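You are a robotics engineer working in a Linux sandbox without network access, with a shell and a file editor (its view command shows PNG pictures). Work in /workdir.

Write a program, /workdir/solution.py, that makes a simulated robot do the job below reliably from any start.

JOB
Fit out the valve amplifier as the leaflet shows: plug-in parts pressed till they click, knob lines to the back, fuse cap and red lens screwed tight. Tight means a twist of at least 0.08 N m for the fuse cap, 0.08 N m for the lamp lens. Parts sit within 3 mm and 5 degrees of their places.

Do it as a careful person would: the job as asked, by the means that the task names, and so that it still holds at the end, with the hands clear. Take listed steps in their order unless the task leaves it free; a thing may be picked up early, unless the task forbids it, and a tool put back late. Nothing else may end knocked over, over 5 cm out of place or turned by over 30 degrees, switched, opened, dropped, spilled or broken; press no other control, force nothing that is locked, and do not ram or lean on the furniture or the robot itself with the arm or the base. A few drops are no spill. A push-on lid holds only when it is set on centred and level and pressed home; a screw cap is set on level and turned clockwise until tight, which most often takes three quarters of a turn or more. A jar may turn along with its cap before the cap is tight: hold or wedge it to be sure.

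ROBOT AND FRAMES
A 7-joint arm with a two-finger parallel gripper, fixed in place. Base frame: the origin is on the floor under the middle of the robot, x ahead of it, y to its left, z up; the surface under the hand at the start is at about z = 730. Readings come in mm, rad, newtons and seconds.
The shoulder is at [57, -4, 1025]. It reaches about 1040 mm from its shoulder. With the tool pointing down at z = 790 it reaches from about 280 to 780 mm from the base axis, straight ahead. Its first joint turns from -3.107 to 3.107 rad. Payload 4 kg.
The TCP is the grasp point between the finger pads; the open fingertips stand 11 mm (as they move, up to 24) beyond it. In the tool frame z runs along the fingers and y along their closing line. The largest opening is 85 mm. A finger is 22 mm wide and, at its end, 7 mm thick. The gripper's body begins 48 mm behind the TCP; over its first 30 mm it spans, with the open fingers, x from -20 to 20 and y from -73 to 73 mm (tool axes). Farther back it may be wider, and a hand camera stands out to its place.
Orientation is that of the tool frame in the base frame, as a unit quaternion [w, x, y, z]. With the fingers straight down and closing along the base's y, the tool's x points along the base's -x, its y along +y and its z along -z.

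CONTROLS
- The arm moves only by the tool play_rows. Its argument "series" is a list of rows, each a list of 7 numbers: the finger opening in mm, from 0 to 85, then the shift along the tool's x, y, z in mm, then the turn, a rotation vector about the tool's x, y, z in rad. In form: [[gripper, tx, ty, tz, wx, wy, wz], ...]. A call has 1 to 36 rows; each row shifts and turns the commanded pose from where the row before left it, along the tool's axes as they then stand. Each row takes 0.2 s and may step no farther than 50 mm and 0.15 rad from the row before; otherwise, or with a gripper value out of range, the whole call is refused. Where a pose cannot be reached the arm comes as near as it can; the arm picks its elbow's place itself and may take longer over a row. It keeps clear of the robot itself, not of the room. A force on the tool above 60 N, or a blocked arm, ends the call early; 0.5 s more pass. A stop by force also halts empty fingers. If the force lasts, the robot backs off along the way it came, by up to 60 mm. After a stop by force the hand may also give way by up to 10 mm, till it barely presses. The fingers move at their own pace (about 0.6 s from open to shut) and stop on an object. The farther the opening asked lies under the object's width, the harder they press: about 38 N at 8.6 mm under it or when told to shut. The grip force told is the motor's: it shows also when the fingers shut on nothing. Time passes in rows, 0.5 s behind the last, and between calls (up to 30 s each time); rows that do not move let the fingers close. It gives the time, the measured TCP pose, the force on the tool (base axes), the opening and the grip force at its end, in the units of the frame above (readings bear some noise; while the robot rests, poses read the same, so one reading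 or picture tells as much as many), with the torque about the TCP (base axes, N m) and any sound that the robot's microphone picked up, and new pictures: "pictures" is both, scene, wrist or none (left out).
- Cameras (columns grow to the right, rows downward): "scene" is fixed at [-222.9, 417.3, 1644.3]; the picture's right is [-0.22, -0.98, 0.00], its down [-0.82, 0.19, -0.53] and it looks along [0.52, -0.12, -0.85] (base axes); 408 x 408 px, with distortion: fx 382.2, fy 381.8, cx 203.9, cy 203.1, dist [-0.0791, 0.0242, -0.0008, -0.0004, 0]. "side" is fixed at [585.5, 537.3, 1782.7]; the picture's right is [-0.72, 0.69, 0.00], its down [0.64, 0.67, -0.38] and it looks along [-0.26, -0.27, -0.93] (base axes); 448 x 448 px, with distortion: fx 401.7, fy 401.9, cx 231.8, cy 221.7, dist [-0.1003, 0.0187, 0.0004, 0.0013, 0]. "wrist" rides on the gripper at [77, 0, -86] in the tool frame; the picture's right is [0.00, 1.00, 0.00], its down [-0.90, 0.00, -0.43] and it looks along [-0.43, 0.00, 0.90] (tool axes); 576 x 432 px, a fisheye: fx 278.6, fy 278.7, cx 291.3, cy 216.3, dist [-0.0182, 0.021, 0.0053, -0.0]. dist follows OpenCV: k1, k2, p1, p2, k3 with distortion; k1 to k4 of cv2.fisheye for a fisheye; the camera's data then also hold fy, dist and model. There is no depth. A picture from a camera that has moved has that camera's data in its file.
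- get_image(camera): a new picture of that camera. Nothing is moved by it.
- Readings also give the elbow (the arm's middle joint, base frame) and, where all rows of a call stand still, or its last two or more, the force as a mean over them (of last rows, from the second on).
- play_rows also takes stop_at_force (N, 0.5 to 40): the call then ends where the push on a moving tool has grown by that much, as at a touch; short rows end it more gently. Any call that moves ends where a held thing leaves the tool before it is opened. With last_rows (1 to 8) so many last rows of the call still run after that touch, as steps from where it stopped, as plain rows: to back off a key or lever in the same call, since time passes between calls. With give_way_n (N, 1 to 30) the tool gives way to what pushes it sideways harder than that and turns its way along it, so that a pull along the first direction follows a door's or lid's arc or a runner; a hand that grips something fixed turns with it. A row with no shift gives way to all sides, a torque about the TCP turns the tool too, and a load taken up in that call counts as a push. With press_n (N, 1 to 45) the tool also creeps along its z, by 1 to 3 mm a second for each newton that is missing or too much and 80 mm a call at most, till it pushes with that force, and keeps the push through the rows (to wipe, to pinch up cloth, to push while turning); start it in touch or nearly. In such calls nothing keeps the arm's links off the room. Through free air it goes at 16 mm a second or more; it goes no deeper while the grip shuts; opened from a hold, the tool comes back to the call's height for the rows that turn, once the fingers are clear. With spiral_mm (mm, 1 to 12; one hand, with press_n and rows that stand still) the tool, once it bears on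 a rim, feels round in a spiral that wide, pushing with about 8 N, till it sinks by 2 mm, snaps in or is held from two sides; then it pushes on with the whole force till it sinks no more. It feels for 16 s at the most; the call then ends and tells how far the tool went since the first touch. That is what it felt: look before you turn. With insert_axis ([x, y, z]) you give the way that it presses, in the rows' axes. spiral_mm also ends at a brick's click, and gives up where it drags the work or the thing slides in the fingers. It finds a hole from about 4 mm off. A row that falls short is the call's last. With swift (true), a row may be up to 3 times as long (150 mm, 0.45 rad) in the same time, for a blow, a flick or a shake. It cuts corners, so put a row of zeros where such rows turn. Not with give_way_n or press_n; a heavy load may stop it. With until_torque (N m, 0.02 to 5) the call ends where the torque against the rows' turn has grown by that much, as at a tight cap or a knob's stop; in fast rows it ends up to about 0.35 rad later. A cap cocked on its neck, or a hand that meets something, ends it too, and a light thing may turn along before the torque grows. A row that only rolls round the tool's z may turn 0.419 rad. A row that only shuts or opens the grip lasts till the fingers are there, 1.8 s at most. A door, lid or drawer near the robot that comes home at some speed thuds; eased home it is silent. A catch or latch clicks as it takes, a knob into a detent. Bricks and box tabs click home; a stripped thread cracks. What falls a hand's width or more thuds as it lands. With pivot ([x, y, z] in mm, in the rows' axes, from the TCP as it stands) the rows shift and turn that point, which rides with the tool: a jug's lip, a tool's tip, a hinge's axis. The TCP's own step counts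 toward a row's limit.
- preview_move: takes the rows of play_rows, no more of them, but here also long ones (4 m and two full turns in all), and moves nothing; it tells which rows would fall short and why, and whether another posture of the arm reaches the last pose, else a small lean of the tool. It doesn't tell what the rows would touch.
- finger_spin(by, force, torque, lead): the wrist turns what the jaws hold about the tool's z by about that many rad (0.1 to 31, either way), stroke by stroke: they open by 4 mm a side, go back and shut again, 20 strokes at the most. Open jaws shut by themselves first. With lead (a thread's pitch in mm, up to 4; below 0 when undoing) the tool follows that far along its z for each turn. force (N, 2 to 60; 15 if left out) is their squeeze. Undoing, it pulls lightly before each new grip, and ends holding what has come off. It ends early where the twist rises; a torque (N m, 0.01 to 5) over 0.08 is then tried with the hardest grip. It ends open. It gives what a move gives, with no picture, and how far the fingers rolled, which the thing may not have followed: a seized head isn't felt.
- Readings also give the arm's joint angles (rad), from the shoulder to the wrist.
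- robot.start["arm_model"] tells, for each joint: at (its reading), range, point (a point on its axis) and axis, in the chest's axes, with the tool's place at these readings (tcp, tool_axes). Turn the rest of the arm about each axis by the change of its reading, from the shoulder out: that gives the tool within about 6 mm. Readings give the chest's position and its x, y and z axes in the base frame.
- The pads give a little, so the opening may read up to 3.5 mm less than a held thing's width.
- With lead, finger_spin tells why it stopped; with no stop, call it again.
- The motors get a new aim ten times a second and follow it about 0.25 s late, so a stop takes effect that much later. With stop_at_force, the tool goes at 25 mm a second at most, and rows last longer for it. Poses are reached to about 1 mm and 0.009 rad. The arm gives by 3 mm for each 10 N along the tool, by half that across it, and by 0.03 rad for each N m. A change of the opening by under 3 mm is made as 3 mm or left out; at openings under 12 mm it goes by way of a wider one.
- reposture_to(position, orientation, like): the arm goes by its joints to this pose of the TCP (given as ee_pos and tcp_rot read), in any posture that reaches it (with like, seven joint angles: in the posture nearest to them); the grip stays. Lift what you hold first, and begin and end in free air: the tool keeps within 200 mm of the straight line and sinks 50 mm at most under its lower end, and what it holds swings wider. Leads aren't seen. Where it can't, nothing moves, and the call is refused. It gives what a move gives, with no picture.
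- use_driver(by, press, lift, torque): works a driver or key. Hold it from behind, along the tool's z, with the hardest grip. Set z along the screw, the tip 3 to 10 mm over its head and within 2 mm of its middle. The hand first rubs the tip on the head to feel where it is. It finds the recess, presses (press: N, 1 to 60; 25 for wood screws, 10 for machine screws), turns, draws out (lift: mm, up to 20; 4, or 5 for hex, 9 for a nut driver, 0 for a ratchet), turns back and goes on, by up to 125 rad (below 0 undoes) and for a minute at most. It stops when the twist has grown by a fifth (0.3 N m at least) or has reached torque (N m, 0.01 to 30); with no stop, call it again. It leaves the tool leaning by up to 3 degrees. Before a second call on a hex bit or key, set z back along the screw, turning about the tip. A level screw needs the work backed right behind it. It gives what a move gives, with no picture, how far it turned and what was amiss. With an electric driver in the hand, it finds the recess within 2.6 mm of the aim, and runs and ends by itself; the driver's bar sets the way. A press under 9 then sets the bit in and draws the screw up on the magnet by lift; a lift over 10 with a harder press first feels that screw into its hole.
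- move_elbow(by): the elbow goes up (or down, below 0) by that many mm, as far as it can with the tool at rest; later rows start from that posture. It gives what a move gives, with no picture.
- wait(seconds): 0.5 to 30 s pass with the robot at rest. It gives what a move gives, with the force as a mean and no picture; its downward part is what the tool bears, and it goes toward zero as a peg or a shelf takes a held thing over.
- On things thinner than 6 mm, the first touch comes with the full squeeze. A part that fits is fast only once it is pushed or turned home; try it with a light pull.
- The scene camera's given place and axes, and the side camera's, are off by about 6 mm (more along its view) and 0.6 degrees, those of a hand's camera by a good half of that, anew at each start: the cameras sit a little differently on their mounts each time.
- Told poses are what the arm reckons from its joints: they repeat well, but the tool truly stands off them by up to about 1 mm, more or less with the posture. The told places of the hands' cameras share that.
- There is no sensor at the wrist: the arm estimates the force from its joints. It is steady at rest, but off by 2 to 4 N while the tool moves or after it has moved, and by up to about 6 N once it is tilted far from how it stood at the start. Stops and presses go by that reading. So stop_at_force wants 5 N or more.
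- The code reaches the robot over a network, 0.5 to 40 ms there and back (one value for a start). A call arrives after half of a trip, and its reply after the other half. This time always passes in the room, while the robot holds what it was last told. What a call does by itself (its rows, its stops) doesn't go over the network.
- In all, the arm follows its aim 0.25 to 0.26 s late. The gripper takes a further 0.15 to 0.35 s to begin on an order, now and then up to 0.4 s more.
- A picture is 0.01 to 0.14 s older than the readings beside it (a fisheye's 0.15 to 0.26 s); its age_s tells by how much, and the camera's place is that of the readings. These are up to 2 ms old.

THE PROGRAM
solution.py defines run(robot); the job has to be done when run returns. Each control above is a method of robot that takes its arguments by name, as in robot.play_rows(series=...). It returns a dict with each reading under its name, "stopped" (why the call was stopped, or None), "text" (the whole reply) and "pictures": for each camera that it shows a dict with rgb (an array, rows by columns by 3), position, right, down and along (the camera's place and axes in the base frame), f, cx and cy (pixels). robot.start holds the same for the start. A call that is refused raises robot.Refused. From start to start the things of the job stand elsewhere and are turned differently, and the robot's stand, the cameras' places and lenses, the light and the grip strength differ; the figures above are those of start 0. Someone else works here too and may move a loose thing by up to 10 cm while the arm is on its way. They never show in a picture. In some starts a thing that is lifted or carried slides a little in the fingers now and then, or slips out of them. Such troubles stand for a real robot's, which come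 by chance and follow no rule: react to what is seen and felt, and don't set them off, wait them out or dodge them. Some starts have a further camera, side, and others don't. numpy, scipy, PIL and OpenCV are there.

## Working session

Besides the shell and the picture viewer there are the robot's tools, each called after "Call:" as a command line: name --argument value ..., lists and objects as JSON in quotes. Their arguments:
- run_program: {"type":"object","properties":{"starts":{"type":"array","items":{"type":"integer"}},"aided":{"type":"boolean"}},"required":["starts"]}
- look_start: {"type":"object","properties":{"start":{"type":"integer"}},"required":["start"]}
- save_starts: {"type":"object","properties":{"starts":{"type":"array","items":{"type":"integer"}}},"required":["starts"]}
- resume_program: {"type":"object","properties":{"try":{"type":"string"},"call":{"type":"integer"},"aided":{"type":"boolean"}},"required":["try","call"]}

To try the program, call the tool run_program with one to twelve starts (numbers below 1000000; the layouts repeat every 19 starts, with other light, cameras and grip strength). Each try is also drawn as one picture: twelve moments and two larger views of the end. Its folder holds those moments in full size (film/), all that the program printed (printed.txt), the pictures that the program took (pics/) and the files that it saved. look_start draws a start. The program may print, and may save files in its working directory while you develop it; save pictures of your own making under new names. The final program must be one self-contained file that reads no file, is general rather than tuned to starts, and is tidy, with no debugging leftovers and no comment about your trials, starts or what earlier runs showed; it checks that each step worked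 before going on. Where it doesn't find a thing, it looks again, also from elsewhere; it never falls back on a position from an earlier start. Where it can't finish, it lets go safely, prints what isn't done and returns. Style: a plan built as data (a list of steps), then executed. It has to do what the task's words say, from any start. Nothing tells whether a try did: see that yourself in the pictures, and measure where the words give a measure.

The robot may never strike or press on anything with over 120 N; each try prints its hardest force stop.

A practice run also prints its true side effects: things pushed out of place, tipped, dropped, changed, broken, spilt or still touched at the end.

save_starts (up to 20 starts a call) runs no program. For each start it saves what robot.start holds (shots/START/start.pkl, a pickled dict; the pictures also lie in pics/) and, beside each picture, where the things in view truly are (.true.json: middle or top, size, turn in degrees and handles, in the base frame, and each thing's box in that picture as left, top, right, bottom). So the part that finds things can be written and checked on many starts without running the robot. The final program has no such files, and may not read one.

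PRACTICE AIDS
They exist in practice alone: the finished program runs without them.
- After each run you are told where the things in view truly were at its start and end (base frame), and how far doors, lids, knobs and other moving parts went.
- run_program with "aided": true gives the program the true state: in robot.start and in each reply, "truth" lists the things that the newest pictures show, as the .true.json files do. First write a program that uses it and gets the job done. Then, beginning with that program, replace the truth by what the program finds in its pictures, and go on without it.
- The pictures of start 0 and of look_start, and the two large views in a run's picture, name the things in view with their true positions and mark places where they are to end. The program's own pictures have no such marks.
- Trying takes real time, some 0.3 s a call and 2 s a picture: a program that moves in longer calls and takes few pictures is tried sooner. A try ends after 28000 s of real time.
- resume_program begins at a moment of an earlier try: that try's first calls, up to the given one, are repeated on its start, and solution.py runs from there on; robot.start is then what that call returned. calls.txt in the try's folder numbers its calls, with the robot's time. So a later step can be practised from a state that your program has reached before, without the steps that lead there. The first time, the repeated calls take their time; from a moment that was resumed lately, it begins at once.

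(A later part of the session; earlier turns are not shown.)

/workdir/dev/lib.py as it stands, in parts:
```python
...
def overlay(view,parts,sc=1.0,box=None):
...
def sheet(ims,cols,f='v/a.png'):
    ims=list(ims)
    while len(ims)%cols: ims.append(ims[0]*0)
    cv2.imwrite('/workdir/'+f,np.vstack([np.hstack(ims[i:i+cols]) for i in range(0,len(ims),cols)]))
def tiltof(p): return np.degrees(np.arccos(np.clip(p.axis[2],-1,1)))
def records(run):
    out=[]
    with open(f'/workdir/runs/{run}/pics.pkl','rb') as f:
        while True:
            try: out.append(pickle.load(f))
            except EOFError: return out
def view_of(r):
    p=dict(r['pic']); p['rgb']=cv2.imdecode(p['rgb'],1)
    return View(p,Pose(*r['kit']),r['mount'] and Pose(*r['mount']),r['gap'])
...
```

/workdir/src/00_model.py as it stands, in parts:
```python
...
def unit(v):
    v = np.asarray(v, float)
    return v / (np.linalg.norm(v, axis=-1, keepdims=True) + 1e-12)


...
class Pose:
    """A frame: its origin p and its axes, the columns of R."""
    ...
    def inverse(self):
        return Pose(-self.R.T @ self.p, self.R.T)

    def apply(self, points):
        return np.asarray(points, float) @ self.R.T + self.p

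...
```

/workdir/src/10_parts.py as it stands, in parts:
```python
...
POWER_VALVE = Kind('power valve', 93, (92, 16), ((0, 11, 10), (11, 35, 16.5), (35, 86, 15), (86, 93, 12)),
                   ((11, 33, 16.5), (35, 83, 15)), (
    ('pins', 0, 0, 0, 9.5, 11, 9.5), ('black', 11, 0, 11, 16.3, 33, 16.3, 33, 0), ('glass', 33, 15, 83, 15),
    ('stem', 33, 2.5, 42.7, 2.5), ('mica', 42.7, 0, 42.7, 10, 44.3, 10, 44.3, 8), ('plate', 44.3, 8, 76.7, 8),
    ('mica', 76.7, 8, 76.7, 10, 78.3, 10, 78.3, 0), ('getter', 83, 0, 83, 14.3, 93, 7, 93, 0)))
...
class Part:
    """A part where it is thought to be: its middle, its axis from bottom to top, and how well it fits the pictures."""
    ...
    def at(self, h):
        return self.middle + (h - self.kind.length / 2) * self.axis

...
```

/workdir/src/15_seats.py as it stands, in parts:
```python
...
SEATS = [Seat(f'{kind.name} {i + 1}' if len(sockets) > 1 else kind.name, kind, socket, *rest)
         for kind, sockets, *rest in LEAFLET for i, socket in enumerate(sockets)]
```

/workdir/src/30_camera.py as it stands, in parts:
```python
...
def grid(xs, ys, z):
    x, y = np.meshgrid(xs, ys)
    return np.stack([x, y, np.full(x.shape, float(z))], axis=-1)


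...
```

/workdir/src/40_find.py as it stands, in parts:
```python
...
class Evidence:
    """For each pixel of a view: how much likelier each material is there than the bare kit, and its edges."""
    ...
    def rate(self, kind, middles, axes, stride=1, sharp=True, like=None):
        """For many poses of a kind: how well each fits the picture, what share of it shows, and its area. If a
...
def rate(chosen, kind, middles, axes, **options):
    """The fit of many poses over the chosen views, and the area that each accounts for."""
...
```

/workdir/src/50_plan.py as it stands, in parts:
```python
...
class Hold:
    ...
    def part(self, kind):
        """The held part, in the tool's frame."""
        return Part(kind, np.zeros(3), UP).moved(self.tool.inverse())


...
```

```bash
cd /workdir && grep -E "^KIT" runs/031*/log.txt; awk '/== capacitor 1/{f=1} f' runs/031_start2009/log.txt | grep -v -E "repo|REFUSED" | head -22 | cut -c1-200;  awk '/== capacitor 2/{f=1} f' runs/031_start2009/log.txt | grep -v -E "repo|REFUSED" | head -30 | cut -c1-200
```

```text
runs/031_start17/log.txt:KIT [541.5 285.6  -0.3] -45.14
runs/031_start2001/log.txt:KIT [505.5 321.1  -0.2] -44.96
runs/031_start2007/log.txt:KIT [541.2 357.   -0.4] -44.85
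runs/031_start2009/log.txt:KIT [541.4 285.9  -0.9] -44.90
== capacitor 1 real 70 cpu 21
  INSPECT capacitor [482.1 204.2 747.5] az -47 tilt 90.0 sc 1.30 | true (array([-0.6, -0.9,  1.4]), 90)
  MOVE ('ends', -1) cost 4.3 open 73 73 held at [0.  0.  9.1] to capacitor [ 252.  -132.   759.5] az -90 tilt 90.0 sc 0.00 hand az 90
    119 play n1  [411.1 156.  799.2] F [ 0.4 -0.1  0.6] gap 73.3  
    123 play n3 stop_at_force=12 [476.7 199.8 766.9] F [1.3 0.  1.6] gap 73.3  
    124 play n4 stop_at_force=10 [476.3 198.6 752.4] F [ 1.2 -0.3  0. ] gap 73.3  
    125 play n1 stop_at_force=10 [477.1 199.3 752.4] F [2.7 0.4 0.4] gap 73.3  
    127 play n1  [477.2 199.3 753.6] F [0.5 0.  0.8] gap 55.0  
    128 play n3  [476.  199.1 776.1] F [ 0.6 -0.1 -1.2] gap 55.0  
  HOLD true-believed (tool) [-0.9 -0.3 -1.3] tilt 90 / 90.0
    133 play n1 stop_at_force=12 [ 252.1 -132.6  782.6] F [0.8 0.4 0.3] gap 55.0  
    134 play n4 stop_at_force=10 [ 251.9 -130.8  769.1] F [ 0.8 -0.2 -0.3] gap 55.0  
    135 play n1 stop_at_force=10 [ 252.1 -132.3  768.9] F [0.9 1.5 0. ] gap 55.0  
    136 play n1  [ 252.1 -132.3  769. ] F [0.8 1.3 0.7] gap 72.9  
    138 play n4  [ 251.9 -132.4  805.7] F [0.  1.3 0.9] gap 72.9  
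    138 play n1  [ 251.9 -132.5  805.6] F [-0.1  1.5  1. ] gap 84.6  
  INSPECT capacitor [ 250.2 -133.2  759.5] az -90 tilt 90.0 sc 1.41 | true (array([-0.5,  1. ,  1.4]), 90)
  MOVE (36, 1) cost 3.2 open 53 53 held at [-0.7  0.  14.5] to capacitor [-52.   62.  820.5] az 0 tilt 0.0 sc 0.00 hand az -0
    153 play n1  [ 212.9 -130.2  852.8] F [1.8 0.4 0.5] gap 52.6  
    164 play n2 stop_at_force=12 [ 250.1 -144.6  782.9] F [0.4 0.5 2.7] gap 53.0  
    165 play n4 stop_at_force=10 [ 250.3 -145.2  782.8] F [-0.9  0.   4. ] gap 53.0 stopped in row 3: the force on the tool changed by as much as was asked; the commanded pose now lies on the row's li
    166 play n2  [ 249.9 -144.2  798.4] F [-1.7  1.6  0.9] gap 52.6  
== capacitor 2 real 212 cpu 36
  INSPECT capacitor [ 250.7 -132.8  759.5] az -90 tilt 90.0 sc 1.39 | true (array([-1. ,  0.6,  1.4]), 90)
  MOVE (36, 1) cost 3.2 open 53 53 held at [-0.7  0.  14.5] to capacitor [  0.   62.  820.5] az 0 tilt 0.0 sc 0.00 hand az -30
    396 play n1  [ 211.3 -131.5  852.1] F [0.9 1.3 0.7] gap 53.0  
    406 play n2 stop_at_force=12 [ 250.8 -144.   783. ] F [1.6 1.1 1.2] gap 53.0  
    407 play n4 stop_at_force=10 [ 251.1 -144.1  782.8] F [0.5 0.3 2.1] gap 53.0 stopped in row 3: the force on the tool changed by as much as was asked; the commanded pose now lies on the row's line,
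    408 play n2  [ 250.  -143.6  798. ] F [0.4 1.1 0.7] gap 53.0  
  TROUBLE in take the fingers did not get hold of the part
    410 play n1  [ 250.1 -143.6  798. ] F [0.5 0.8 0.9] gap 85.0  
  INSPECT capacitor [ 251.1 -132.6  759.5] az -90 tilt 90.0 sc 1.36 | true (array([-1.3,  0.5,  1.4]), 90)
  MOVE (10, 1) cost 2.8 open 53 53 held at [ 0.7  0.  15.5] to capacitor [  0.   62.  820.5] az 0 tilt 0.0 sc 0.00 hand az 45
    421 play n1  [ 223.6 -129.4  856.2] F [ 0.7 -0.2 -1. ] gap 53.0  
    434 play n2 stop_at_force=12 [ 250.9 -148.   776.7] F [0.2 1.5 4.5] gap 53.0  
    435 play n4 stop_at_force=10 [ 251.7 -147.7  776.9] F [0.  0.7 2.4] gap 53.0 stopped in row 3: the force on the tool changed by as much as was asked; the commanded pose now lies on the row's line,
    436 play n3  [ 250.4 -148.6  796.3] F [0.8 2.3 1.5] gap 53.0  
  TROUBLE in take the fingers did not get hold of the part
    438 play n1  [ 250.4 -148.6  796.4] F [0.7 1.9 1.6] gap 85.0  
  INSPECT capacitor [ 250.2 -132.6  759.5] az -90 tilt 90.0 sc 1.32 | true (array([-0.5,  0.4,  1.4]), 90)
  MOVE (48, 1) cost 3.4 open 53 53 held at [ 3.4  0.  14.3] to capacitor [  0.   62.  820.5] az 0 tilt 0.0 sc 0.00 hand az -30
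    451 play n1  [ 214.9 -151.6  851.2] F [ 1.1 -0.3  1.1] gap 53.0  
    459 play n2 stop_at_force=12 [ 249.7 -144.2  784.1] F [-1.2  1.4  6.4] gap 53.4  
    460 play n5 stop_at_force=10 [ 249.8 -144.6  784.2] F [-0.6  0.   2.5] gap 53.0 stopped in row 3: the force on the tool changed by as much as was asked; the commanded pose now lies on the row's li
    462 play n3  [ 251.  -144.3  803.7] F [ 0.5  0.6 -0.1] gap 53.0  
  TROUBLE in take the fingers did not get hold of the part
    463 play n1  [ 250.2 -144.7  804. ] F [ 1.5  0.7 -0.7] gap 85.0  
  INSPECT capacitor [ 250.4 -132.7  759.5] az -90 tilt 90.0 sc 1.40 | true (array([-0.7,  0.5,  1.4]), 90)
  MOVE (20, 1) cost 2.9 open 53 53 held at [ 1.3  0.  14.8] to capacitor [  0.   62.  820.5] az 0 tilt 0.0 sc 0.00 hand az 15
    478 play n1  [ 221.1 -110.5  853.1] F [1.4 0.  0.8] gap 53.0  
    492 play n2 stop_at_force=12 [ 250.5 -147.1  779.2] F [-0.1  1.2  4.4] gap 53.0  
    493 play n4 stop_at_force=10 [ 250.4 -147.3  779.2] F [-0.1  0.9  4.4] gap 53.0 stopped in row 3: the force on the tool changed by as much as was asked; the commanded pose now lies on the row's li
```

```bash
cd /workdir && export OMP_NUM_THREADS=1 && cat > dev/tlean.py <<'E'
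exec(open('/workdir/dev/lib.py').read())
def lean_of(part,ev,stride=1):
    steps=np.radians(np.arange(-12,12.1,0.75)); axes=unit(grid(steps,steps,1).reshape(-1,3))
    fit,_=rate([(e,1.0) for e in ev],part.kind,part.at(0)+axes*part.kind.length/2,axes,like=part)
    return Part(part.kind,part.at(0)+axes[fit.argmax()]*part.kind.length/2,axes[fit.argmax()],fit.max()),fit[len(fit)//2]
ims=[]
for d in sorted(sum((glob.glob('/workdir/runs/%s*'%a) for a in sys.argv[1:]),[])):
    run=d.split('/')[-1]; R=records(run)
    for tag,g in itertools.groupby(R,key=lambda r:(r['tag'],r['seat'])):
        g=list(g)
        if tag[0]!='lean': continue
        seat=[s for s in SEATS if s.name==tag[1]][0]; kit=Pose(*g[0]['kit']); part=seat.part
        t=min((t for r in g for t in r['truth'] if t['name'].endswith(seat.kind.name)),key=lambda t:np.linalg.norm(kit.inverse().apply(t['centre'])-part.middle))
        ev=[Evidence(view_of(r)) for r in g]; out=''
        for sub_ in (ev[:2],ev[2:],ev):
            p,f0=lean_of(part,sub_); out+=' | %5.1f %5.1f t%4.1f sc %.2f/%.2f'%(*(p.middle-part.middle)[:2],tiltof(p),p.score,f0)
        print('%-6s %-15s %5.1f %5.1f t%d'%(run[9:],seat.name,*(kit.inverse().apply(t['centre'])-part.middle)[:2],t['tilt'])+out)
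        if t['tilt']>3 or seat.kind is POWER_VALVE: ims.append(overlay(ev[0].view,[p],box=(part.at(part.kind.length*.7),90,200)))
sheet(ims[:18],6)
E
python dev/tlean.py 031
```

```text
17     capacitor 1      -1.1   0.0 t0 |   0.0   0.7 t 1.5 sc 0.60/0.56 |  -0.4  -0.4 t 1.1 sc 0.70/0.65 |   0.0   0.7 t 1.5 sc 0.61/0.58
17     capacitor 2      -0.7   0.2 t0 |   0.0   0.7 t 1.5 sc 0.64/0.61 |  -0.4  -0.4 t 1.1 sc 0.66/0.62 |   0.0   0.7 t 1.5 sc 0.63/0.61
17     rectifier valve   2.0  -6.0 t8 |   3.6  -6.4 t 7.7 sc 0.27/-0.07 |   1.4  -5.0 t 5.4 sc 0.25/0.05 |   3.6  -6.4 t 7.7 sc 0.23/-0.03
17     rectifier valve  -0.9   1.0 t0 |   0.7   0.7 t 1.1 sc 0.42/0.37 |   0.0   2.9 t 3.0 sc 0.02/-0.01 |   0.7   0.7 t 1.1 sc 0.28/0.26
17     power valve 1    -0.8   3.0 t3 |   0.0   2.4 t 3.0 sc 0.33/0.17 |  -0.6   3.0 t 3.8 sc 0.47/0.18 |   0.0   2.4 t 3.0 sc 0.36/0.18
17     power valve 1    -0.8   0.1 t0 |   0.0   0.0 t 0.0 sc 0.33/0.33 |  -1.2   0.6 t 1.7 sc 0.38/0.31 |   0.0   0.0 t 0.0 sc 0.32/0.32
17     power valve 2    -0.2   0.3 t1 |   0.6   0.0 t 0.7 sc 0.39/0.33 |   0.6  -0.6 t 1.1 sc 0.40/0.29 |   0.6   0.0 t 0.7 sc 0.39/0.32
17     small valve 1    -1.3   0.5 t1 |   0.0   0.7 t 1.5 sc 0.37/0.35 |  -0.4   0.0 t 0.7 sc 0.41/0.37 |  -0.4   0.0 t 0.7 sc 0.37/0.35
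17     small valve 2    -2.5   2.7 t6 |  -1.8   2.5 t 6.4 sc 0.45/0.15 |  -2.5   2.9 t 7.9 sc 0.39/0.16 |  -1.8   2.9 t 7.0 sc 0.43/0.15
17     small valve 2    -1.1  -0.1 t1 |   0.4   0.0 t 0.7 sc 0.43/0.41 |   0.4   0.0 t 0.7 sc 0.39/0.38 |   0.4   0.0 t 0.7 sc 0.42/0.40
17     small valve 3    -3.7  -2.1 t8 |  -2.9  -1.4 t 6.7 sc 0.34/0.11 |  -2.9  -1.4 t 6.7 sc 0.13/0.04 |  -2.9  -1.4 t 6.7 sc 0.29/0.09
17     small valve 3    -1.6  -0.0 t1 |  -0.4   0.0 t 0.7 sc 0.41/0.41 |  -0.4   0.4 t 1.1 sc 0.30/0.24 |  -0.4   0.0 t 0.7 sc 0.38/0.37
2001   capacitor 1       0.2   0.6 t0 |  -0.4   0.4 t 1.1 sc 0.59/0.58 |   0.0   0.0 t 0.0 sc 0.69/0.69 |   0.0   0.0 t 0.0 sc 0.61/0.61
2001   capacitor 2      -0.9   0.5 t0 |  -0.4   0.4 t 1.1 sc 0.58/0.55 |  -0.4   0.0 t 0.7 sc 0.70/0.68 |  -0.4   0.0 t 0.7 sc 0.61/0.58
2001   rectifier valve  -1.8  -3.8 t4 |  -1.4  -2.9 t 3.4 sc 0.27/0.06 |   0.0  -2.9 t 3.0 sc 0.10/0.05 |  -1.4  -2.9 t 3.4 sc 0.21/0.06
2001   rectifier valve  -0.4   0.5 t0 |   0.7   0.7 t 1.1 sc 0.36/0.33 |   2.9   0.7 t 3.1 sc 0.01/-0.02 |   0.7   0.7 t 1.1 sc 0.24/0.22
2001   power valve 1    -0.5   1.1 t0 |   0.0   0.0 t 0.0 sc 0.33/0.33 |  -0.6   0.0 t 0.7 sc 0.32/0.32 |   0.0   0.0 t 0.0 sc 0.32/0.32
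2001   power valve 2    -1.3   1.1 t1 |   0.0   0.0 t 0.0 sc 0.38/0.38 |  -0.6   0.6 t 1.1 sc 0.29/0.21 |   0.0   0.0 t 0.0 sc 0.34/0.34
2001   small valve 1    -3.8  -0.9 t8 |  -3.9  -1.8 t 9.0 sc 0.36/0.04 |  -2.9  -1.4 t 6.7 sc 0.09/-0.01 |  -3.6  -1.4 t 8.0 sc 0.29/0.03
2001   small valve 1    -1.0   0.5 t1 |  -0.4  -0.4 t 1.1 sc 0.39/0.36 |  -0.7  -0.7 t 2.1 sc 0.36/0.31 |  -0.4  -0.4 t 1.1 sc 0.38/0.35
2001   small valve 2     2.8  -0.9 t8 |   3.6  -1.8 t 8.3 sc 0.32/0.08 |   3.9  -1.4 t 8.7 sc 0.33/0.08 |   3.6  -1.8 t 8.3 sc 0.32/0.08
2001   small valve 2    -0.8  -0.2 t1 |  -0.4  -0.7 t 1.7 sc 0.43/0.38 |  -0.4  -0.7 t 1.7 sc 0.39/0.33 |  -0.4  -0.7 t 1.7 sc 0.42/0.36
2001   small valve 3     0.1  -3.1 t7 |   1.1  -3.2 t 7.1 sc 0.36/0.06 |   0.4  -2.9 t 6.0 sc 0.32/0.08 |   0.7  -2.9 t 6.2 sc 0.34/0.07
2001   small valve 3    -0.6   1.8 t3 |   0.0   1.4 t 3.0 sc 0.45/0.29 |  -0.4   1.4 t 3.1 sc 0.37/0.21 |   0.0   1.4 t 3.0 sc 0.42/0.27
2007   capacitor 1      -0.3   0.2 t0 |   0.0   0.7 t 1.5 sc 0.56/0.52 |   0.7   0.4 t 1.7 sc 0.69/0.63 |   0.0   0.7 t 1.5 sc 0.57/0.55
2009   capacitor 1      -0.6   0.1 t0 |  -0.7   0.0 t 1.5 sc 0.59/0.54 |   0.0   0.0 t 0.0 sc 0.72/0.72 |  -0.7   0.0 t 1.5 sc 0.61/0.59
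```

```bash
cd /workdir && awk '/== rectifier/{f=1} /== power valve 1/{f=0} f' runs/031_start2001/log.txt | grep -v -E "repo|REFUSED|AROUND [^r]" | sed -n '2p;14,48p' | cut -c1-175;  awk '/== power valve 1/{f=1} /== power valve 2/{f=0} f' runs/031_start17/log.txt | awk '/NOTE pull/{f=1} f' | grep -v -E "repo|REFUSED|AROUND [^r]" | head -30 | cut -c1-175
```

```text
  INSPECT rectifier valve [-288.1   63.1  799. ] az 0 tilt 0.0 sc 0.93 | true (array([-0.6,  0.4,  0.2]), 0)
    476 play n1 stop_at_force=10 [ 56.   44.8 842. ] F [ 2.6 -0.6 -2.8] gap 32.8  
  NOTE tilt 7
    477 play n2 stop_at_force=10 [ 56.9  42.3 840.2] F [ 2.4 -0.1 -5.4] gap 32.8  
    481 play n10 press_n=25 [ 55.5  42.3 826.9] F [ 2.2  0.6 -2.3] gap 32.8 stopped in row 10: it sank and bears again, or is held from two sides; the commanded pose is now th
  HOLD true-believed (tool) [ 0.8 -0.5  1.3] tilt 4 / 6.3
    482 play n1  [ 55.5  42.3 827. ] F [ 2.5  0.5 -0.6] gap 41.6  
    484 play n5  [ 55.7   4.9 846.4] F [ 1.3  0.  -2.5] gap 41.6  
  SEATED rectifier valve (array([-1.8, -3.8,  0.7]), 4, -59.0)
    485 play n1  [ 56.    5.2 845.2] F [ 2.3 -1.2 -2.9] gap 84.8  
  NOTE lean (array([-1.8, -3.8,  0.7]), 4)
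  NOTE pull
  MOVE (63, -1) cost 4.4 open 41 41 held at [26.7  0.   5.3] to rectifier valve [ 56.   62.  849.5] az 0 tilt 0.0 sc 0.00 hand az -90
    502 play n1  [ 43.8   9.4 950.6] F [ 0.9 -0.5  0. ] gap 41.2  
    512 play n3 stop_at_force=12 [ 55.9  32.4 835. ] F [ 0.6 -0.6 -3.2] gap 41.2  
    513 play n4 stop_at_force=10 [ 56.2  44.8 827.6] F [-0.3 -1.3 -2.6] gap 41.2  
    514 play n1 stop_at_force=10 [ 56.5  44.9 828.5] F [ 0.4  0.5 -2.9] gap 41.2  
    515 play n1  [ 56.2  44.9 828.9] F [ 0.5  1.2 -1.1] gap 32.4  
    517 play n5  [ 56.3  45.2 875.2] F [ 1.4  0.5 -3. ] gap 32.4  heard: pop
  HOLD true-believed (tool) [-1.4 -0.6 -2.1] tilt 4 / 0.3
    518 play n4  [ 56.4  45.  875.7] F [ 0.9  0.  -3. ] gap 32.4  
    529 play n1 stop_at_force=12 [-300.   -64.   804.4] F [ 1.1  0.5 -1.3] gap 32.4  
    531 play n4 stop_at_force=10 [-301.3  -64.5  790.5] F [ 0.3 -1.   0.3] gap 32.4  
    531 play n1 stop_at_force=10 [-300.5  -64.2  790.5] F [-0.6 -0.6 -0.3] gap 32.4  
    533 play n1  [-300.3  -64.   790.6] F [ 1.2 -0.9 -2. ] gap 51.6  
    534 play n3  [-300.1  -64.8  820.3] F [ 0.6  0.  -1.3] gap 51.6  
    535 play n1  [-300.1  -64.7  820.2] F [ 0.5  0.  -1.2] gap 85.2  
  INSPECT rectifier valve [-309.9  -85.5  775. ] az -120 tilt 85.0 sc 0.99 | true (array([-0.9,  1.2,  0.2]), 85)
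  MOVE (48, 1) cost 4.3 open 51 41 held at [-27.7   0.    0.4] to rectifier valve [ 56.   62.  849.5] az 0 tilt 0.0 sc 0.00 hand az -90
    551 play n1  [-277.4  -71.7  889.8] F [-0.3 -1.8  0.6] gap 51.2  
    561 play n1 stop_at_force=12 [-299.2  -66.5  806.6] F [ 1.5 -0.2 -0.6] gap 51.2  
    562 play n4 stop_at_force=10 [-299.2  -66.6  791.2] F [ 0.2 -0.1 -0.6] gap 51.2  
    563 play n1 stop_at_force=10 [-298.9  -66.7  792.3] F [ 0.4  0.  -1.5] gap 51.2  
    565 play n1  [-298.9  -66.7  792.5] F [ 0.7  0.8 -0.9] gap 32.8  
    566 play n3  [-299.3  -66.2  816.2] F [ 0.1 -0.3 -1.5] gap 21.6 stopped in row 3: the held thing left the tool; the commanded pose is now the measured one 
  TROUBLE in take lifting failed: stopped in row 3: the held thing left the tool; the commanded pose is now the measured one
  NOTE pull
  MOVE (81, 1) cost 4.0 open 48 48 held at [ 1.6  0.  16.6] to power valve [ 32.   2. 841.] az 0 tilt 0.0 sc 0.00 hand az -90
    854 play n1  [ 16.4 -49.5 936.8] F [-1.2 -0.1 -2.1] gap 48.3  
    868 play n5 stop_at_force=12 [ 31.3 -14.4 859.1] F [0.5 2.5 0. ] gap 48.3  
    869 play n4 stop_at_force=10 [ 32.6 -14.2 845.3] F [0.4 2.1 0.1] gap 48.3  
    870 play n1 stop_at_force=10 [ 32.6 -14.2 845.3] F [0.5 2.  0. ] gap 48.3  
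    872 play n1  [ 32.5 -14.  845.4] F [ 0.   3.1 -0.7] gap 29.1  
    873 play n6  [ 31.7 -13.8 899. ] F [-0.1 -0.2 -1.5] gap 29.1  heard: pop
  HOLD true-believed (tool) [-0.9  1.7  2.6] tilt 3 / 0.1
    875 play n4  [ 31.6 -13.8 898.5] F [ 0.  -0.2 -1.4] gap 29.1  
    885 play n1 stop_at_force=12 [-295.4 -120.2  801. ] F [-2.5  0.   2.4] gap 29.1  
    887 play n4 stop_at_force=10 [-295.4 -119.7  790.2] F [-2.8 -1.3  7.8] gap 28.8  
    888 play n1 stop_at_force=10 [-295.4 -119.   789.4] F [-2.4 -0.3  9.3] gap 28.8  
    890 play n1  [-295.4 -119.   789.5] F [-1.1  1.3 -0.3] gap 48.0  
    891 play n3  [-294.2 -120.4  815. ] F [-2.  -0.1  0.9] gap 48.0  
    892 play n1  [-294.5 -119.8  814.8] F [-1.5 -0.3  0.6] gap 85.1  
  INSPECT power valve [-302.  -119.7  771. ] az 0 tilt 92.0 sc 1.06 | true (array([-0.9,  0.1,  0.3]), 92)
  MOVE (42, 1) cost 3.6 open 51 51 held at [-14.1   0.   -0.9] to power valve [ 32.   2. 841.] az 0 tilt 0.0 sc 0.00 hand az -30
    908 play n1  [-320.3 -188.8  861.2] F [-1.   0.9 -0.9] gap 51.2  
    918 play n2 stop_at_force=12 [-311.9 -119.7  794.8] F [-1.4  0.  -0.2] gap 51.2  
    919 play n4 stop_at_force=10 [-311.8 -119.7  781. ] F [-0.8  1.   1.8] gap 51.2  
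    925 play n1  [-312.6 -125.5  781.2] F [-5.7 -6.3  4.7] gap 38.1  
    926 play n1  [-312.5 -125.4  781.1] F [-0.3 -0.3  1.6] gap 50.9  
    928 play n4  [-310.9 -114.3  811.1] F [ 0.4  0.3 -0.5] gap 50.9  
  TROUBLE in take the fingers did not get hold of the part
    929 play n1  [-310.9 -114.3  811.1] F [ 0.4  0.3 -0.4] gap 84.8  
  INSPECT power valve [-329.9   -9.9  790.5] az 0 tilt 0.0 sc 0.97 | true (array([-0.8, -0.2, -0.2]), 0)
  MOVE (36, 1) cost 3.7 open 51 51 held at [-12.    0.   -1.8] to power valve [ 32.   2. 841.] az 0 tilt 0.0 sc 0.00 hand az -45
    949 play n1  [-290.5  -73.8  877.6] F [-0.8  0.5  1.2] gap 50.9  
    960 play n6 stop_at_force=12 [-323.7   -3.6  795.6] F [0.  0.5 2.7] gap 50.9  
```

```bash
cd /workdir && wc -l src/* && cat dev/build.sh && cat src/70_fit.py
```

```text
   143 src/00_model.py
    73 src/10_parts.py
    34 src/15_seats.py
   354 src/20_arm.py
   191 src/30_camera.py
    49 src/35_look.py
   501 src/40_find.py
   356 src/50_plan.py
   116 src/60_bench.py
   349 src/70_fit.py
  2166 total
#!/bin/bash
cd /workdir; cat src/*.py "$@" > solution.py; python -c "import ast;ast.parse(open('solution.py').read())"; python -m pyflakes solution.py 2>/dev/null | grep -v redefinition | head


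# ---------------------------------------------------------------- handling the parts

STILL = [0.0] * 7
TROUBLES_PER_PART = 20
PARKING_HEIGHT = 1020.0
LEAST_LINE, LINE_TOLERANCE = 0.3, math.radians(1.5)
TIGHT_TORQUE, THREAD_PITCH, LEAST_TURNS = 0.15, 1.0, 2.2


class Fitter:
    """Takes parts, moves them and sets them in."""

    def __init__(self, robot):
        self.arm = Arm(robot)
        self.eyes = Eyes(self.arm)
        self.bench = Bench(self.arm, self.eyes)
        self.move = None     # the move whose part is in the hand
        self.doubted = None  # the last part that a glance did not find in its place

    @property
    def held(self):
        """The held part, in the tool's frame."""
        return self.move.hold.part(self.move.part.kind)

    @property
    def load(self):
        return [self.held.balls()] if self.move else []

    def fit(self, seat):
        """Brings a part to its seat, by way of other places if it cannot be held well where it is."""
        self.arm.barred.clear()
        troubles, staged = [], None
        for _ in range(3 * TROUBLES_PER_PART):
            try:
                moves = self.choose(seat, staged, len(troubles))
                self.take(moves[0])
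                if len(moves) == 1:
                    return self.set_in(moves[0].leave, seat)
                staged = self.set_down(moves[0].leave)
            except Trouble as trouble:
                troubles.append(trouble)
                staged = None
                with contextlib.suppress(Trouble):
                    self.recover()
                if self.move or len(troubles) == TROUBLES_PER_PART:
                    raise
        raise Trouble('no way was found to hold the part')

    def choose(self, seat, staged, troubles):
        """Looks at the loose parts that suit the seat and plans the moves for one of them. Where the hand cannot get
        at any, it makes room first. After several troubles it looks over everything again."""
        bench, hemmed = self.bench, None
        if not bench.stock(seat.kind) or (troubles % 5 == 4 and not staged):
            bench.survey()
        for known in [staged] if staged else bench.stock(seat.kind):
            part = bench.inspect(known, troubles)
            if part is None:
                bench.search_around(known.middle)
                part = bench.nearest(known.kind, known.middle, 8)
            if part is None:
                raise Trouble('the part is no longer where it was')
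            moves = plan_fitting(self.arm, part, seat, bench.parts(without=part), staged is not None)
            if moves:
                return moves
            hemmed = part
        if hemmed is None:
            raise Trouble('no such part was seen')
        self.free(hemmed, max(18, 30 * (troubles - 2)))
        raise Trouble('the hand cannot get at the part')

    def free(self, part, reach):
        """Takes a neighbour within reach away from a part that is hemmed in, or else pushes or rolls the part to
        where there is more room."""
        arm, bench = self.arm, self.bench
        outline = Obstacles([part], above=math.inf)
        gaps = {other: outline.clearance(other.balls(), reach) for other in bench.loose if other is not part}
        for other in sorted((other for other in gaps if gaps[other] < reach), key=gaps.get):
            if plan_clearing(arm, other, bench.parts(without=other), part):
                other = bench.inspect(other)
                move = other and plan_clearing(arm, other, bench.parts(without=other), part)
                if move:
                    self.take(move)
                    self.set_down(move.leave)
                return
        if abs(part.axis[2]) < 0.4:
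            push = plan_push(arm, part, bench.parts(without=part))
            roll = push or plan_roll(arm, part, bench.parts(without=part))
            if roll:
                self.stroke(*roll, feel=push is None)
                bench.forget(part)
                bench.loose.append(part.moved(Pose(roll[1] * (0.9 if push else 0.4), np.eye(3))))

    def stroke(self, contact, stroke, feel):
        """Lowers the shut fingertips to the contact, or until they touch if they are to feel, and makes the stroke."""
        arm = self.arm
        self.go([contact.empty, contact.pose, contact.pose.shifted(stroke)], 0)
        short = self.approach(contact.pose.raised(5 * feel))
        if feel:
            arm.slide(contact.pose.raised(-3), 0.7, stop_at_force=5)
        if short < 3:
            arm.slide(arm.pose.shifted(stroke), 1.5 if feel else 4, stop_at_force=14)
        arm.slide(arm.pose.shifted(4 * UP if feel else -4 * unit(stroke)), 1.5)
        arm.slide(arm.pose.shifted(contact.empty.p - contact.pose.p), 10)

    def go(self, poses, opening=None, unlisted=()):
        """Travels to the first pose, in a posture from which the others can be reached."""
        arm, obstacles = self.arm, Obstacles([*self.bench.parts(), *unlisted])
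        arm.make_room(obstacles, self.load, opening)
        posture, _ = arm.posture(poses, arm.joints)
        if posture is None:
            raise Trouble('that place is out of reach')
        arm.travel(poses[0], posture, obstacles, self.load)

    def approach(self, pose, gently=14.0):
        """Goes straight to the pose, feeling its way over the last stretch. Returns how far it fell short."""
        arm = self.arm
        way = arm.pose.p - pose.p
        if np.linalg.norm(way) > gently + 6 and arm.slide(pose.shifted(unit(way) * gently), 12, stop_at_force=12):
            return np.linalg.norm(arm.pose.p - pose.p)
        if not arm.slide(pose, 4, stop_at_force=10) and np.linalg.norm(arm.pose.p - pose.p) > 0.4:
            arm.slide(pose, stop_at_force=10)
        return np.linalg.norm(arm.pose.p - pose.p)

    def take(self, move, glance=True):
        """Grips the move's part and lifts it."""
        arm, take = self.arm, move.take
        self.go([take.empty, take.pose, take.laden], take.opening)
        if glance:
            self.check_place(move.part)
        reached = self.approach(take.pose) < 3
        if reached:
            arm.grip(0)
        if not reached or not -4.5 < arm.gap - move.hold.width < 2:
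            arm.barred.append(take.pose)
            arm.grip(max(take.opening, arm.gap + 4) if reached else take.opening)
            arm.slide(take.empty, 8)
            raise Trouble('the fingers did not get hold of the part')
        self.bench.forget(move.part)
        self.move = move
        if arm.slide(take.laden, 10):
            raise Trouble(f'lifting failed: {arm.reading["stopped"]}')
        self.check_hold()

    def check_place(self, part):
        """Makes sure, just before the hand closes in, that the part has not been moved."""
        if self.doubted and np.linalg.norm(self.doubted.middle - part.middle) < 3:
            return
        evidence = Evidence(self.eyes.snap())
        seen = evidence.rate(part.kind, part.middle[None], part.axis[None])[1][0]
        if seen > 0.5 and refine(part, [(evidence, 1.0)], 0.8, 3, (1, 1, 0, 0, 0), borne=False).score < 0.3 * part.score:
            self.doubted = part
            raise Trouble('the part seems to have been moved')

    def check_hold(self):
        if abs(self.arm.gap - self.move.hold.width) > 4.5:
            raise Trouble('the part has slipped')

    def empty_handed(self):
        """Shuts the fingers on the held part. Returns whether it is gone."""
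        self.arm.opening = 0.0
        self.arm.call('play_rows', series=[STILL] * 4)
        if self.arm.gap < 3:
            self.move = None
        return self.move is None

    def let_go(self, leave):
        arm = self.arm
        arm.grip(leave.opening)
        self.move = None
        arm.slide(arm.pose.shifted(leave.empty.p - leave.pose.p), 10)

    def set_down(self, leave):
        """Puts the held part down at a free place. Returns the part."""
        self.go([leave.laden, leave.pose, leave.empty])
        if self.approach(leave.pose.raised(0.3)) > 9:
            self.bench.loose.append(self.held.moved(leave.pose))  # stands for what is in the way
            self.arm.slide(leave.laden, 10)
            raise Trouble('that place is not free')
        part = replace(self.held.moved(self.arm.pose), score=1.0)
        self.bench.loose.append(part)
        self.let_go(leave)
        return part

    def set_in(self, leave, seat):
        """Sets the held part in its seat and makes it fast. One that does not get fast is taken out again."""
        arm, bench, move, part, clicks = self.arm, self.bench, self.move, seat.part, self.arm.clicks
        try:
            self.go([leave.laden, leave.pose, leave.empty])
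            self.check_hold()
            self.approach(leave.pose.raised(seat.entry - seat.home + 3), 6)
            leave = self.line_up(leave, seat)
            self.insert(leave, seat)
            leave = self.line_up(leave, seat)
        except Trouble:
            if not self.back_out(leave, seat):
                raise
            done = not seat.threaded and seat.kind is not KNOB
        else:
            done = not seat.threaded or self.screw(leave.pose)
            self.let_go(leave)
        if done and not seat.threaded and arm.clicks == clicks:
            rise = self.press_top(seat, (20, 35) if seat.clicks else (10,))
            done = arm.clicks > clicks if seat.clicks else abs(rise) < 3
        bench.loose = [other for other in bench.loose if not overlaps(part, other)]
        if not done:
            bench.loose.append(part)
            self.take(replace(move, part=part, take=leave), glance=False)
            raise Trouble('the part did not get fast')
        bench.seated[seat] = part

    def back_out(self, leave, seat):
        """Lifts the hand off a seat after a trouble. Returns whether the part has stayed behind in the seat."""
        arm = self.arm
        if np.linalg.norm((arm.pose.p - leave.pose.p)[:2]) > 25:
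            return False
        arm.slide(arm.pose.raised(max(0, leave.laden.p[2] - arm.pose.p[2])), 6)
        if not self.empty_handed():
            return False
        if self.press_top(seat, ()) > -2.5:
            return True
        self.bench.search_around(seat.part.middle)
        return False

    def insert(self, leave, seat):
        """Feels the held part into its seat and pushes it home. The lamp is held so narrowly that it is tried
        without a spiral first."""
        arm, clicks = self.arm, self.arm.clicks
        for spiral in (0, 3, 5) if seat.kind is LAMP else (3, 5):
            self.press(seat.push, spiral)
            self.check_hold()
            if arm.clicks > clicks or arm.pose.p[2] - leave.pose.p[2] < 5:
                break
        else:
            raise Trouble('the part does not go in')
        if seat.clicks and arm.clicks == clicks:
            self.press(seat.push)
            self.check_hold()

    def line_up(self, leave, seat):
        """Turns a held knob, over its shaft or on it, until its line points to the back. Returns the contact,
        turned along."""
        if seat.part.line is None:
            return leave
        arm = self.arm
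        for _ in range(4):
            top = self.held.moved(arm.pose).at(KNOB.length)
            azimuth, strength = line_direction(self.eyes.snap(), top, seat.part.line, 4)
            if strength < LEAST_LINE:
                raise Trouble("the knob's line does not show")
            if abs(seat.part.line - azimuth) < LINE_TOLERANCE:
                return leave
            spin = about_z(seat.part.line - azimuth)
            correction = Pose(top - spin @ top, spin)
            leave = leave.moved(correction)
            needed = np.vstack([placed(hand_balls(round(leave.opening)), leave.pose), sight_line(leave.pose, seat.part)])
            if Obstacles(self.bench.parts()).clearance(needed) < 0:
                break
            arm.slide(correction @ arm.pose)
        raise Trouble('the knob has turned too far in the fingers')

    def press(self, force, spiral=0):
        """Presses straight down, feeling round in a spiral if its width is given."""
        options = {'spiral_mm': spiral} if spiral else {}
        self.arm.call('play_rows', series=[STILL] * 10, press_n=force, insert_axis=(-self.arm.pose.R[2]).tolist(), **options)

    def press_top(self, seat, forces):
        """Feels for the top of a part in the seat with the shut fingertips and, if it is there, presses on it with
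        one force after the other until it clicks. Returns how far above its proper height the fingertips ended."""
        arm, part, clicks = self.arm, seat.part, self.arm.clicks
        contact = plan_touch(arm, part, self.bench.parts(), [part.at(seat.kind.length)], np.arange(12) * math.pi / 6, -2 * UP)
        if contact is None:
            return math.inf
        above = contact.empty.raised(0 if forces else seat.entry - seat.home)
        self.go([above, contact.pose], 0, [part])
        if self.approach(contact.pose.raised(5), 6) < 2:
            arm.slide(contact.pose.raised(-5), 1, stop_at_force=7)
        for force in forces:
            if arm.clicks == clicks and -2.5 < arm.pose.p[2] - contact.pose.p[2] < 5:
                self.press(force)
        rise = arm.pose.p[2] - contact.pose.p[2]
        arm.slide(above, 8)
        return rise

    def spin(self, start, by, **options):
        """One stroke of turning a cap, within the sweep that begins at the start pose. Returns how far the
        fingers went and whether the twist stopped them."""
        arm = self.arm
        arm.slide(Pose(arm.pose.p, start.R @ about_z(max(-by, 0))))
        reply = arm.call('finger_spin', by=by, force=20, lead=math.copysign(THREAD_PITCH, by), **options)
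        arm.opening = arm.gap
        return abs(reply['fingers rolled']), 'twist' in (reply['stopped'] or '')

    def screw(self, start):
        """Turns a cap until it stops twice in a row. Returns whether it is tight; one that jams early is undone."""
        total, stopped = 0.0, False
        while total < 5 * 2 * math.pi:
            was_stopped, (rolled, stopped) = stopped, self.spin(start, SPIN_STROKE, torque=TIGHT_TORQUE)
            total += max(rolled, 0.1)
            if was_stopped and stopped and rolled < 0.4:
                break
        if stopped and total > LEAST_TURNS * 2 * math.pi:
            return True
        for _ in range(math.ceil(total / SPIN_STROKE) if stopped else 0):
            self.spin(start, -SPIN_STROKE)
            if self.arm.gap < self.move.hold.width + 2:
                break
        return False

    def recover(self):
        """Frees the hand after a trouble: puts down what it holds, or looks for what it has lost."""
        arm, bench = self.arm, self.bench
        if self.move is None:
            return
        part, hold = self.held.moved(arm.pose), self.move.hold
        sites = (Site(arm, place, bench.parts()) for place in free_places(arm, part, bench.parts(), 60))
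        leaves = (site.with_ways(site.best_contact(hold), hold) for site in sites if site.best_contact(hold))
        for leave in itertools.chain(itertools.islice(filter(None, leaves), 4), [self.move.take]):
            if self.empty_handed():
                bench.search_around(arm.pose.p)
                return
            with contextlib.suppress(Trouble):
                self.set_down(leave)
                return

    def clear_off(self):
        """Lowers anything that is still held until it bears and lets it go; then takes the hand well away."""
        arm = self.arm
        if self.move:
            arm.slide(arm.pose.raised(TABLE_TOP - arm.pose.p[2]), 4, stop_at_force=6)
            arm.grip(arm.gap + 10)
            self.move = None
        arm.make_room(Obstacles(self.bench.parts()))
        arm.slide(arm.pose.raised(max(0, PARKING_HEIGHT - arm.pose.p[2])), stop_at_force=15)


def run(robot):
    fitter = Fitter(robot)
    plan = [('finding the kit', fitter.bench.find_kit), ('finding the parts', fitter.bench.survey),
            *((f'fitting {seat.name}', functools.partial(fitter.fit, seat)) for seat in SEATS)]
    for done, (name, step) in enumerate(plan):
        try:
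            step()
        except Trouble as trouble:
            print(f'Stopped at {name}: {trouble}. Not done: {", ".join(left for left, _ in plan[done:])}.')
            break
    with contextlib.suppress(Trouble):
        fitter.clear_off()
```

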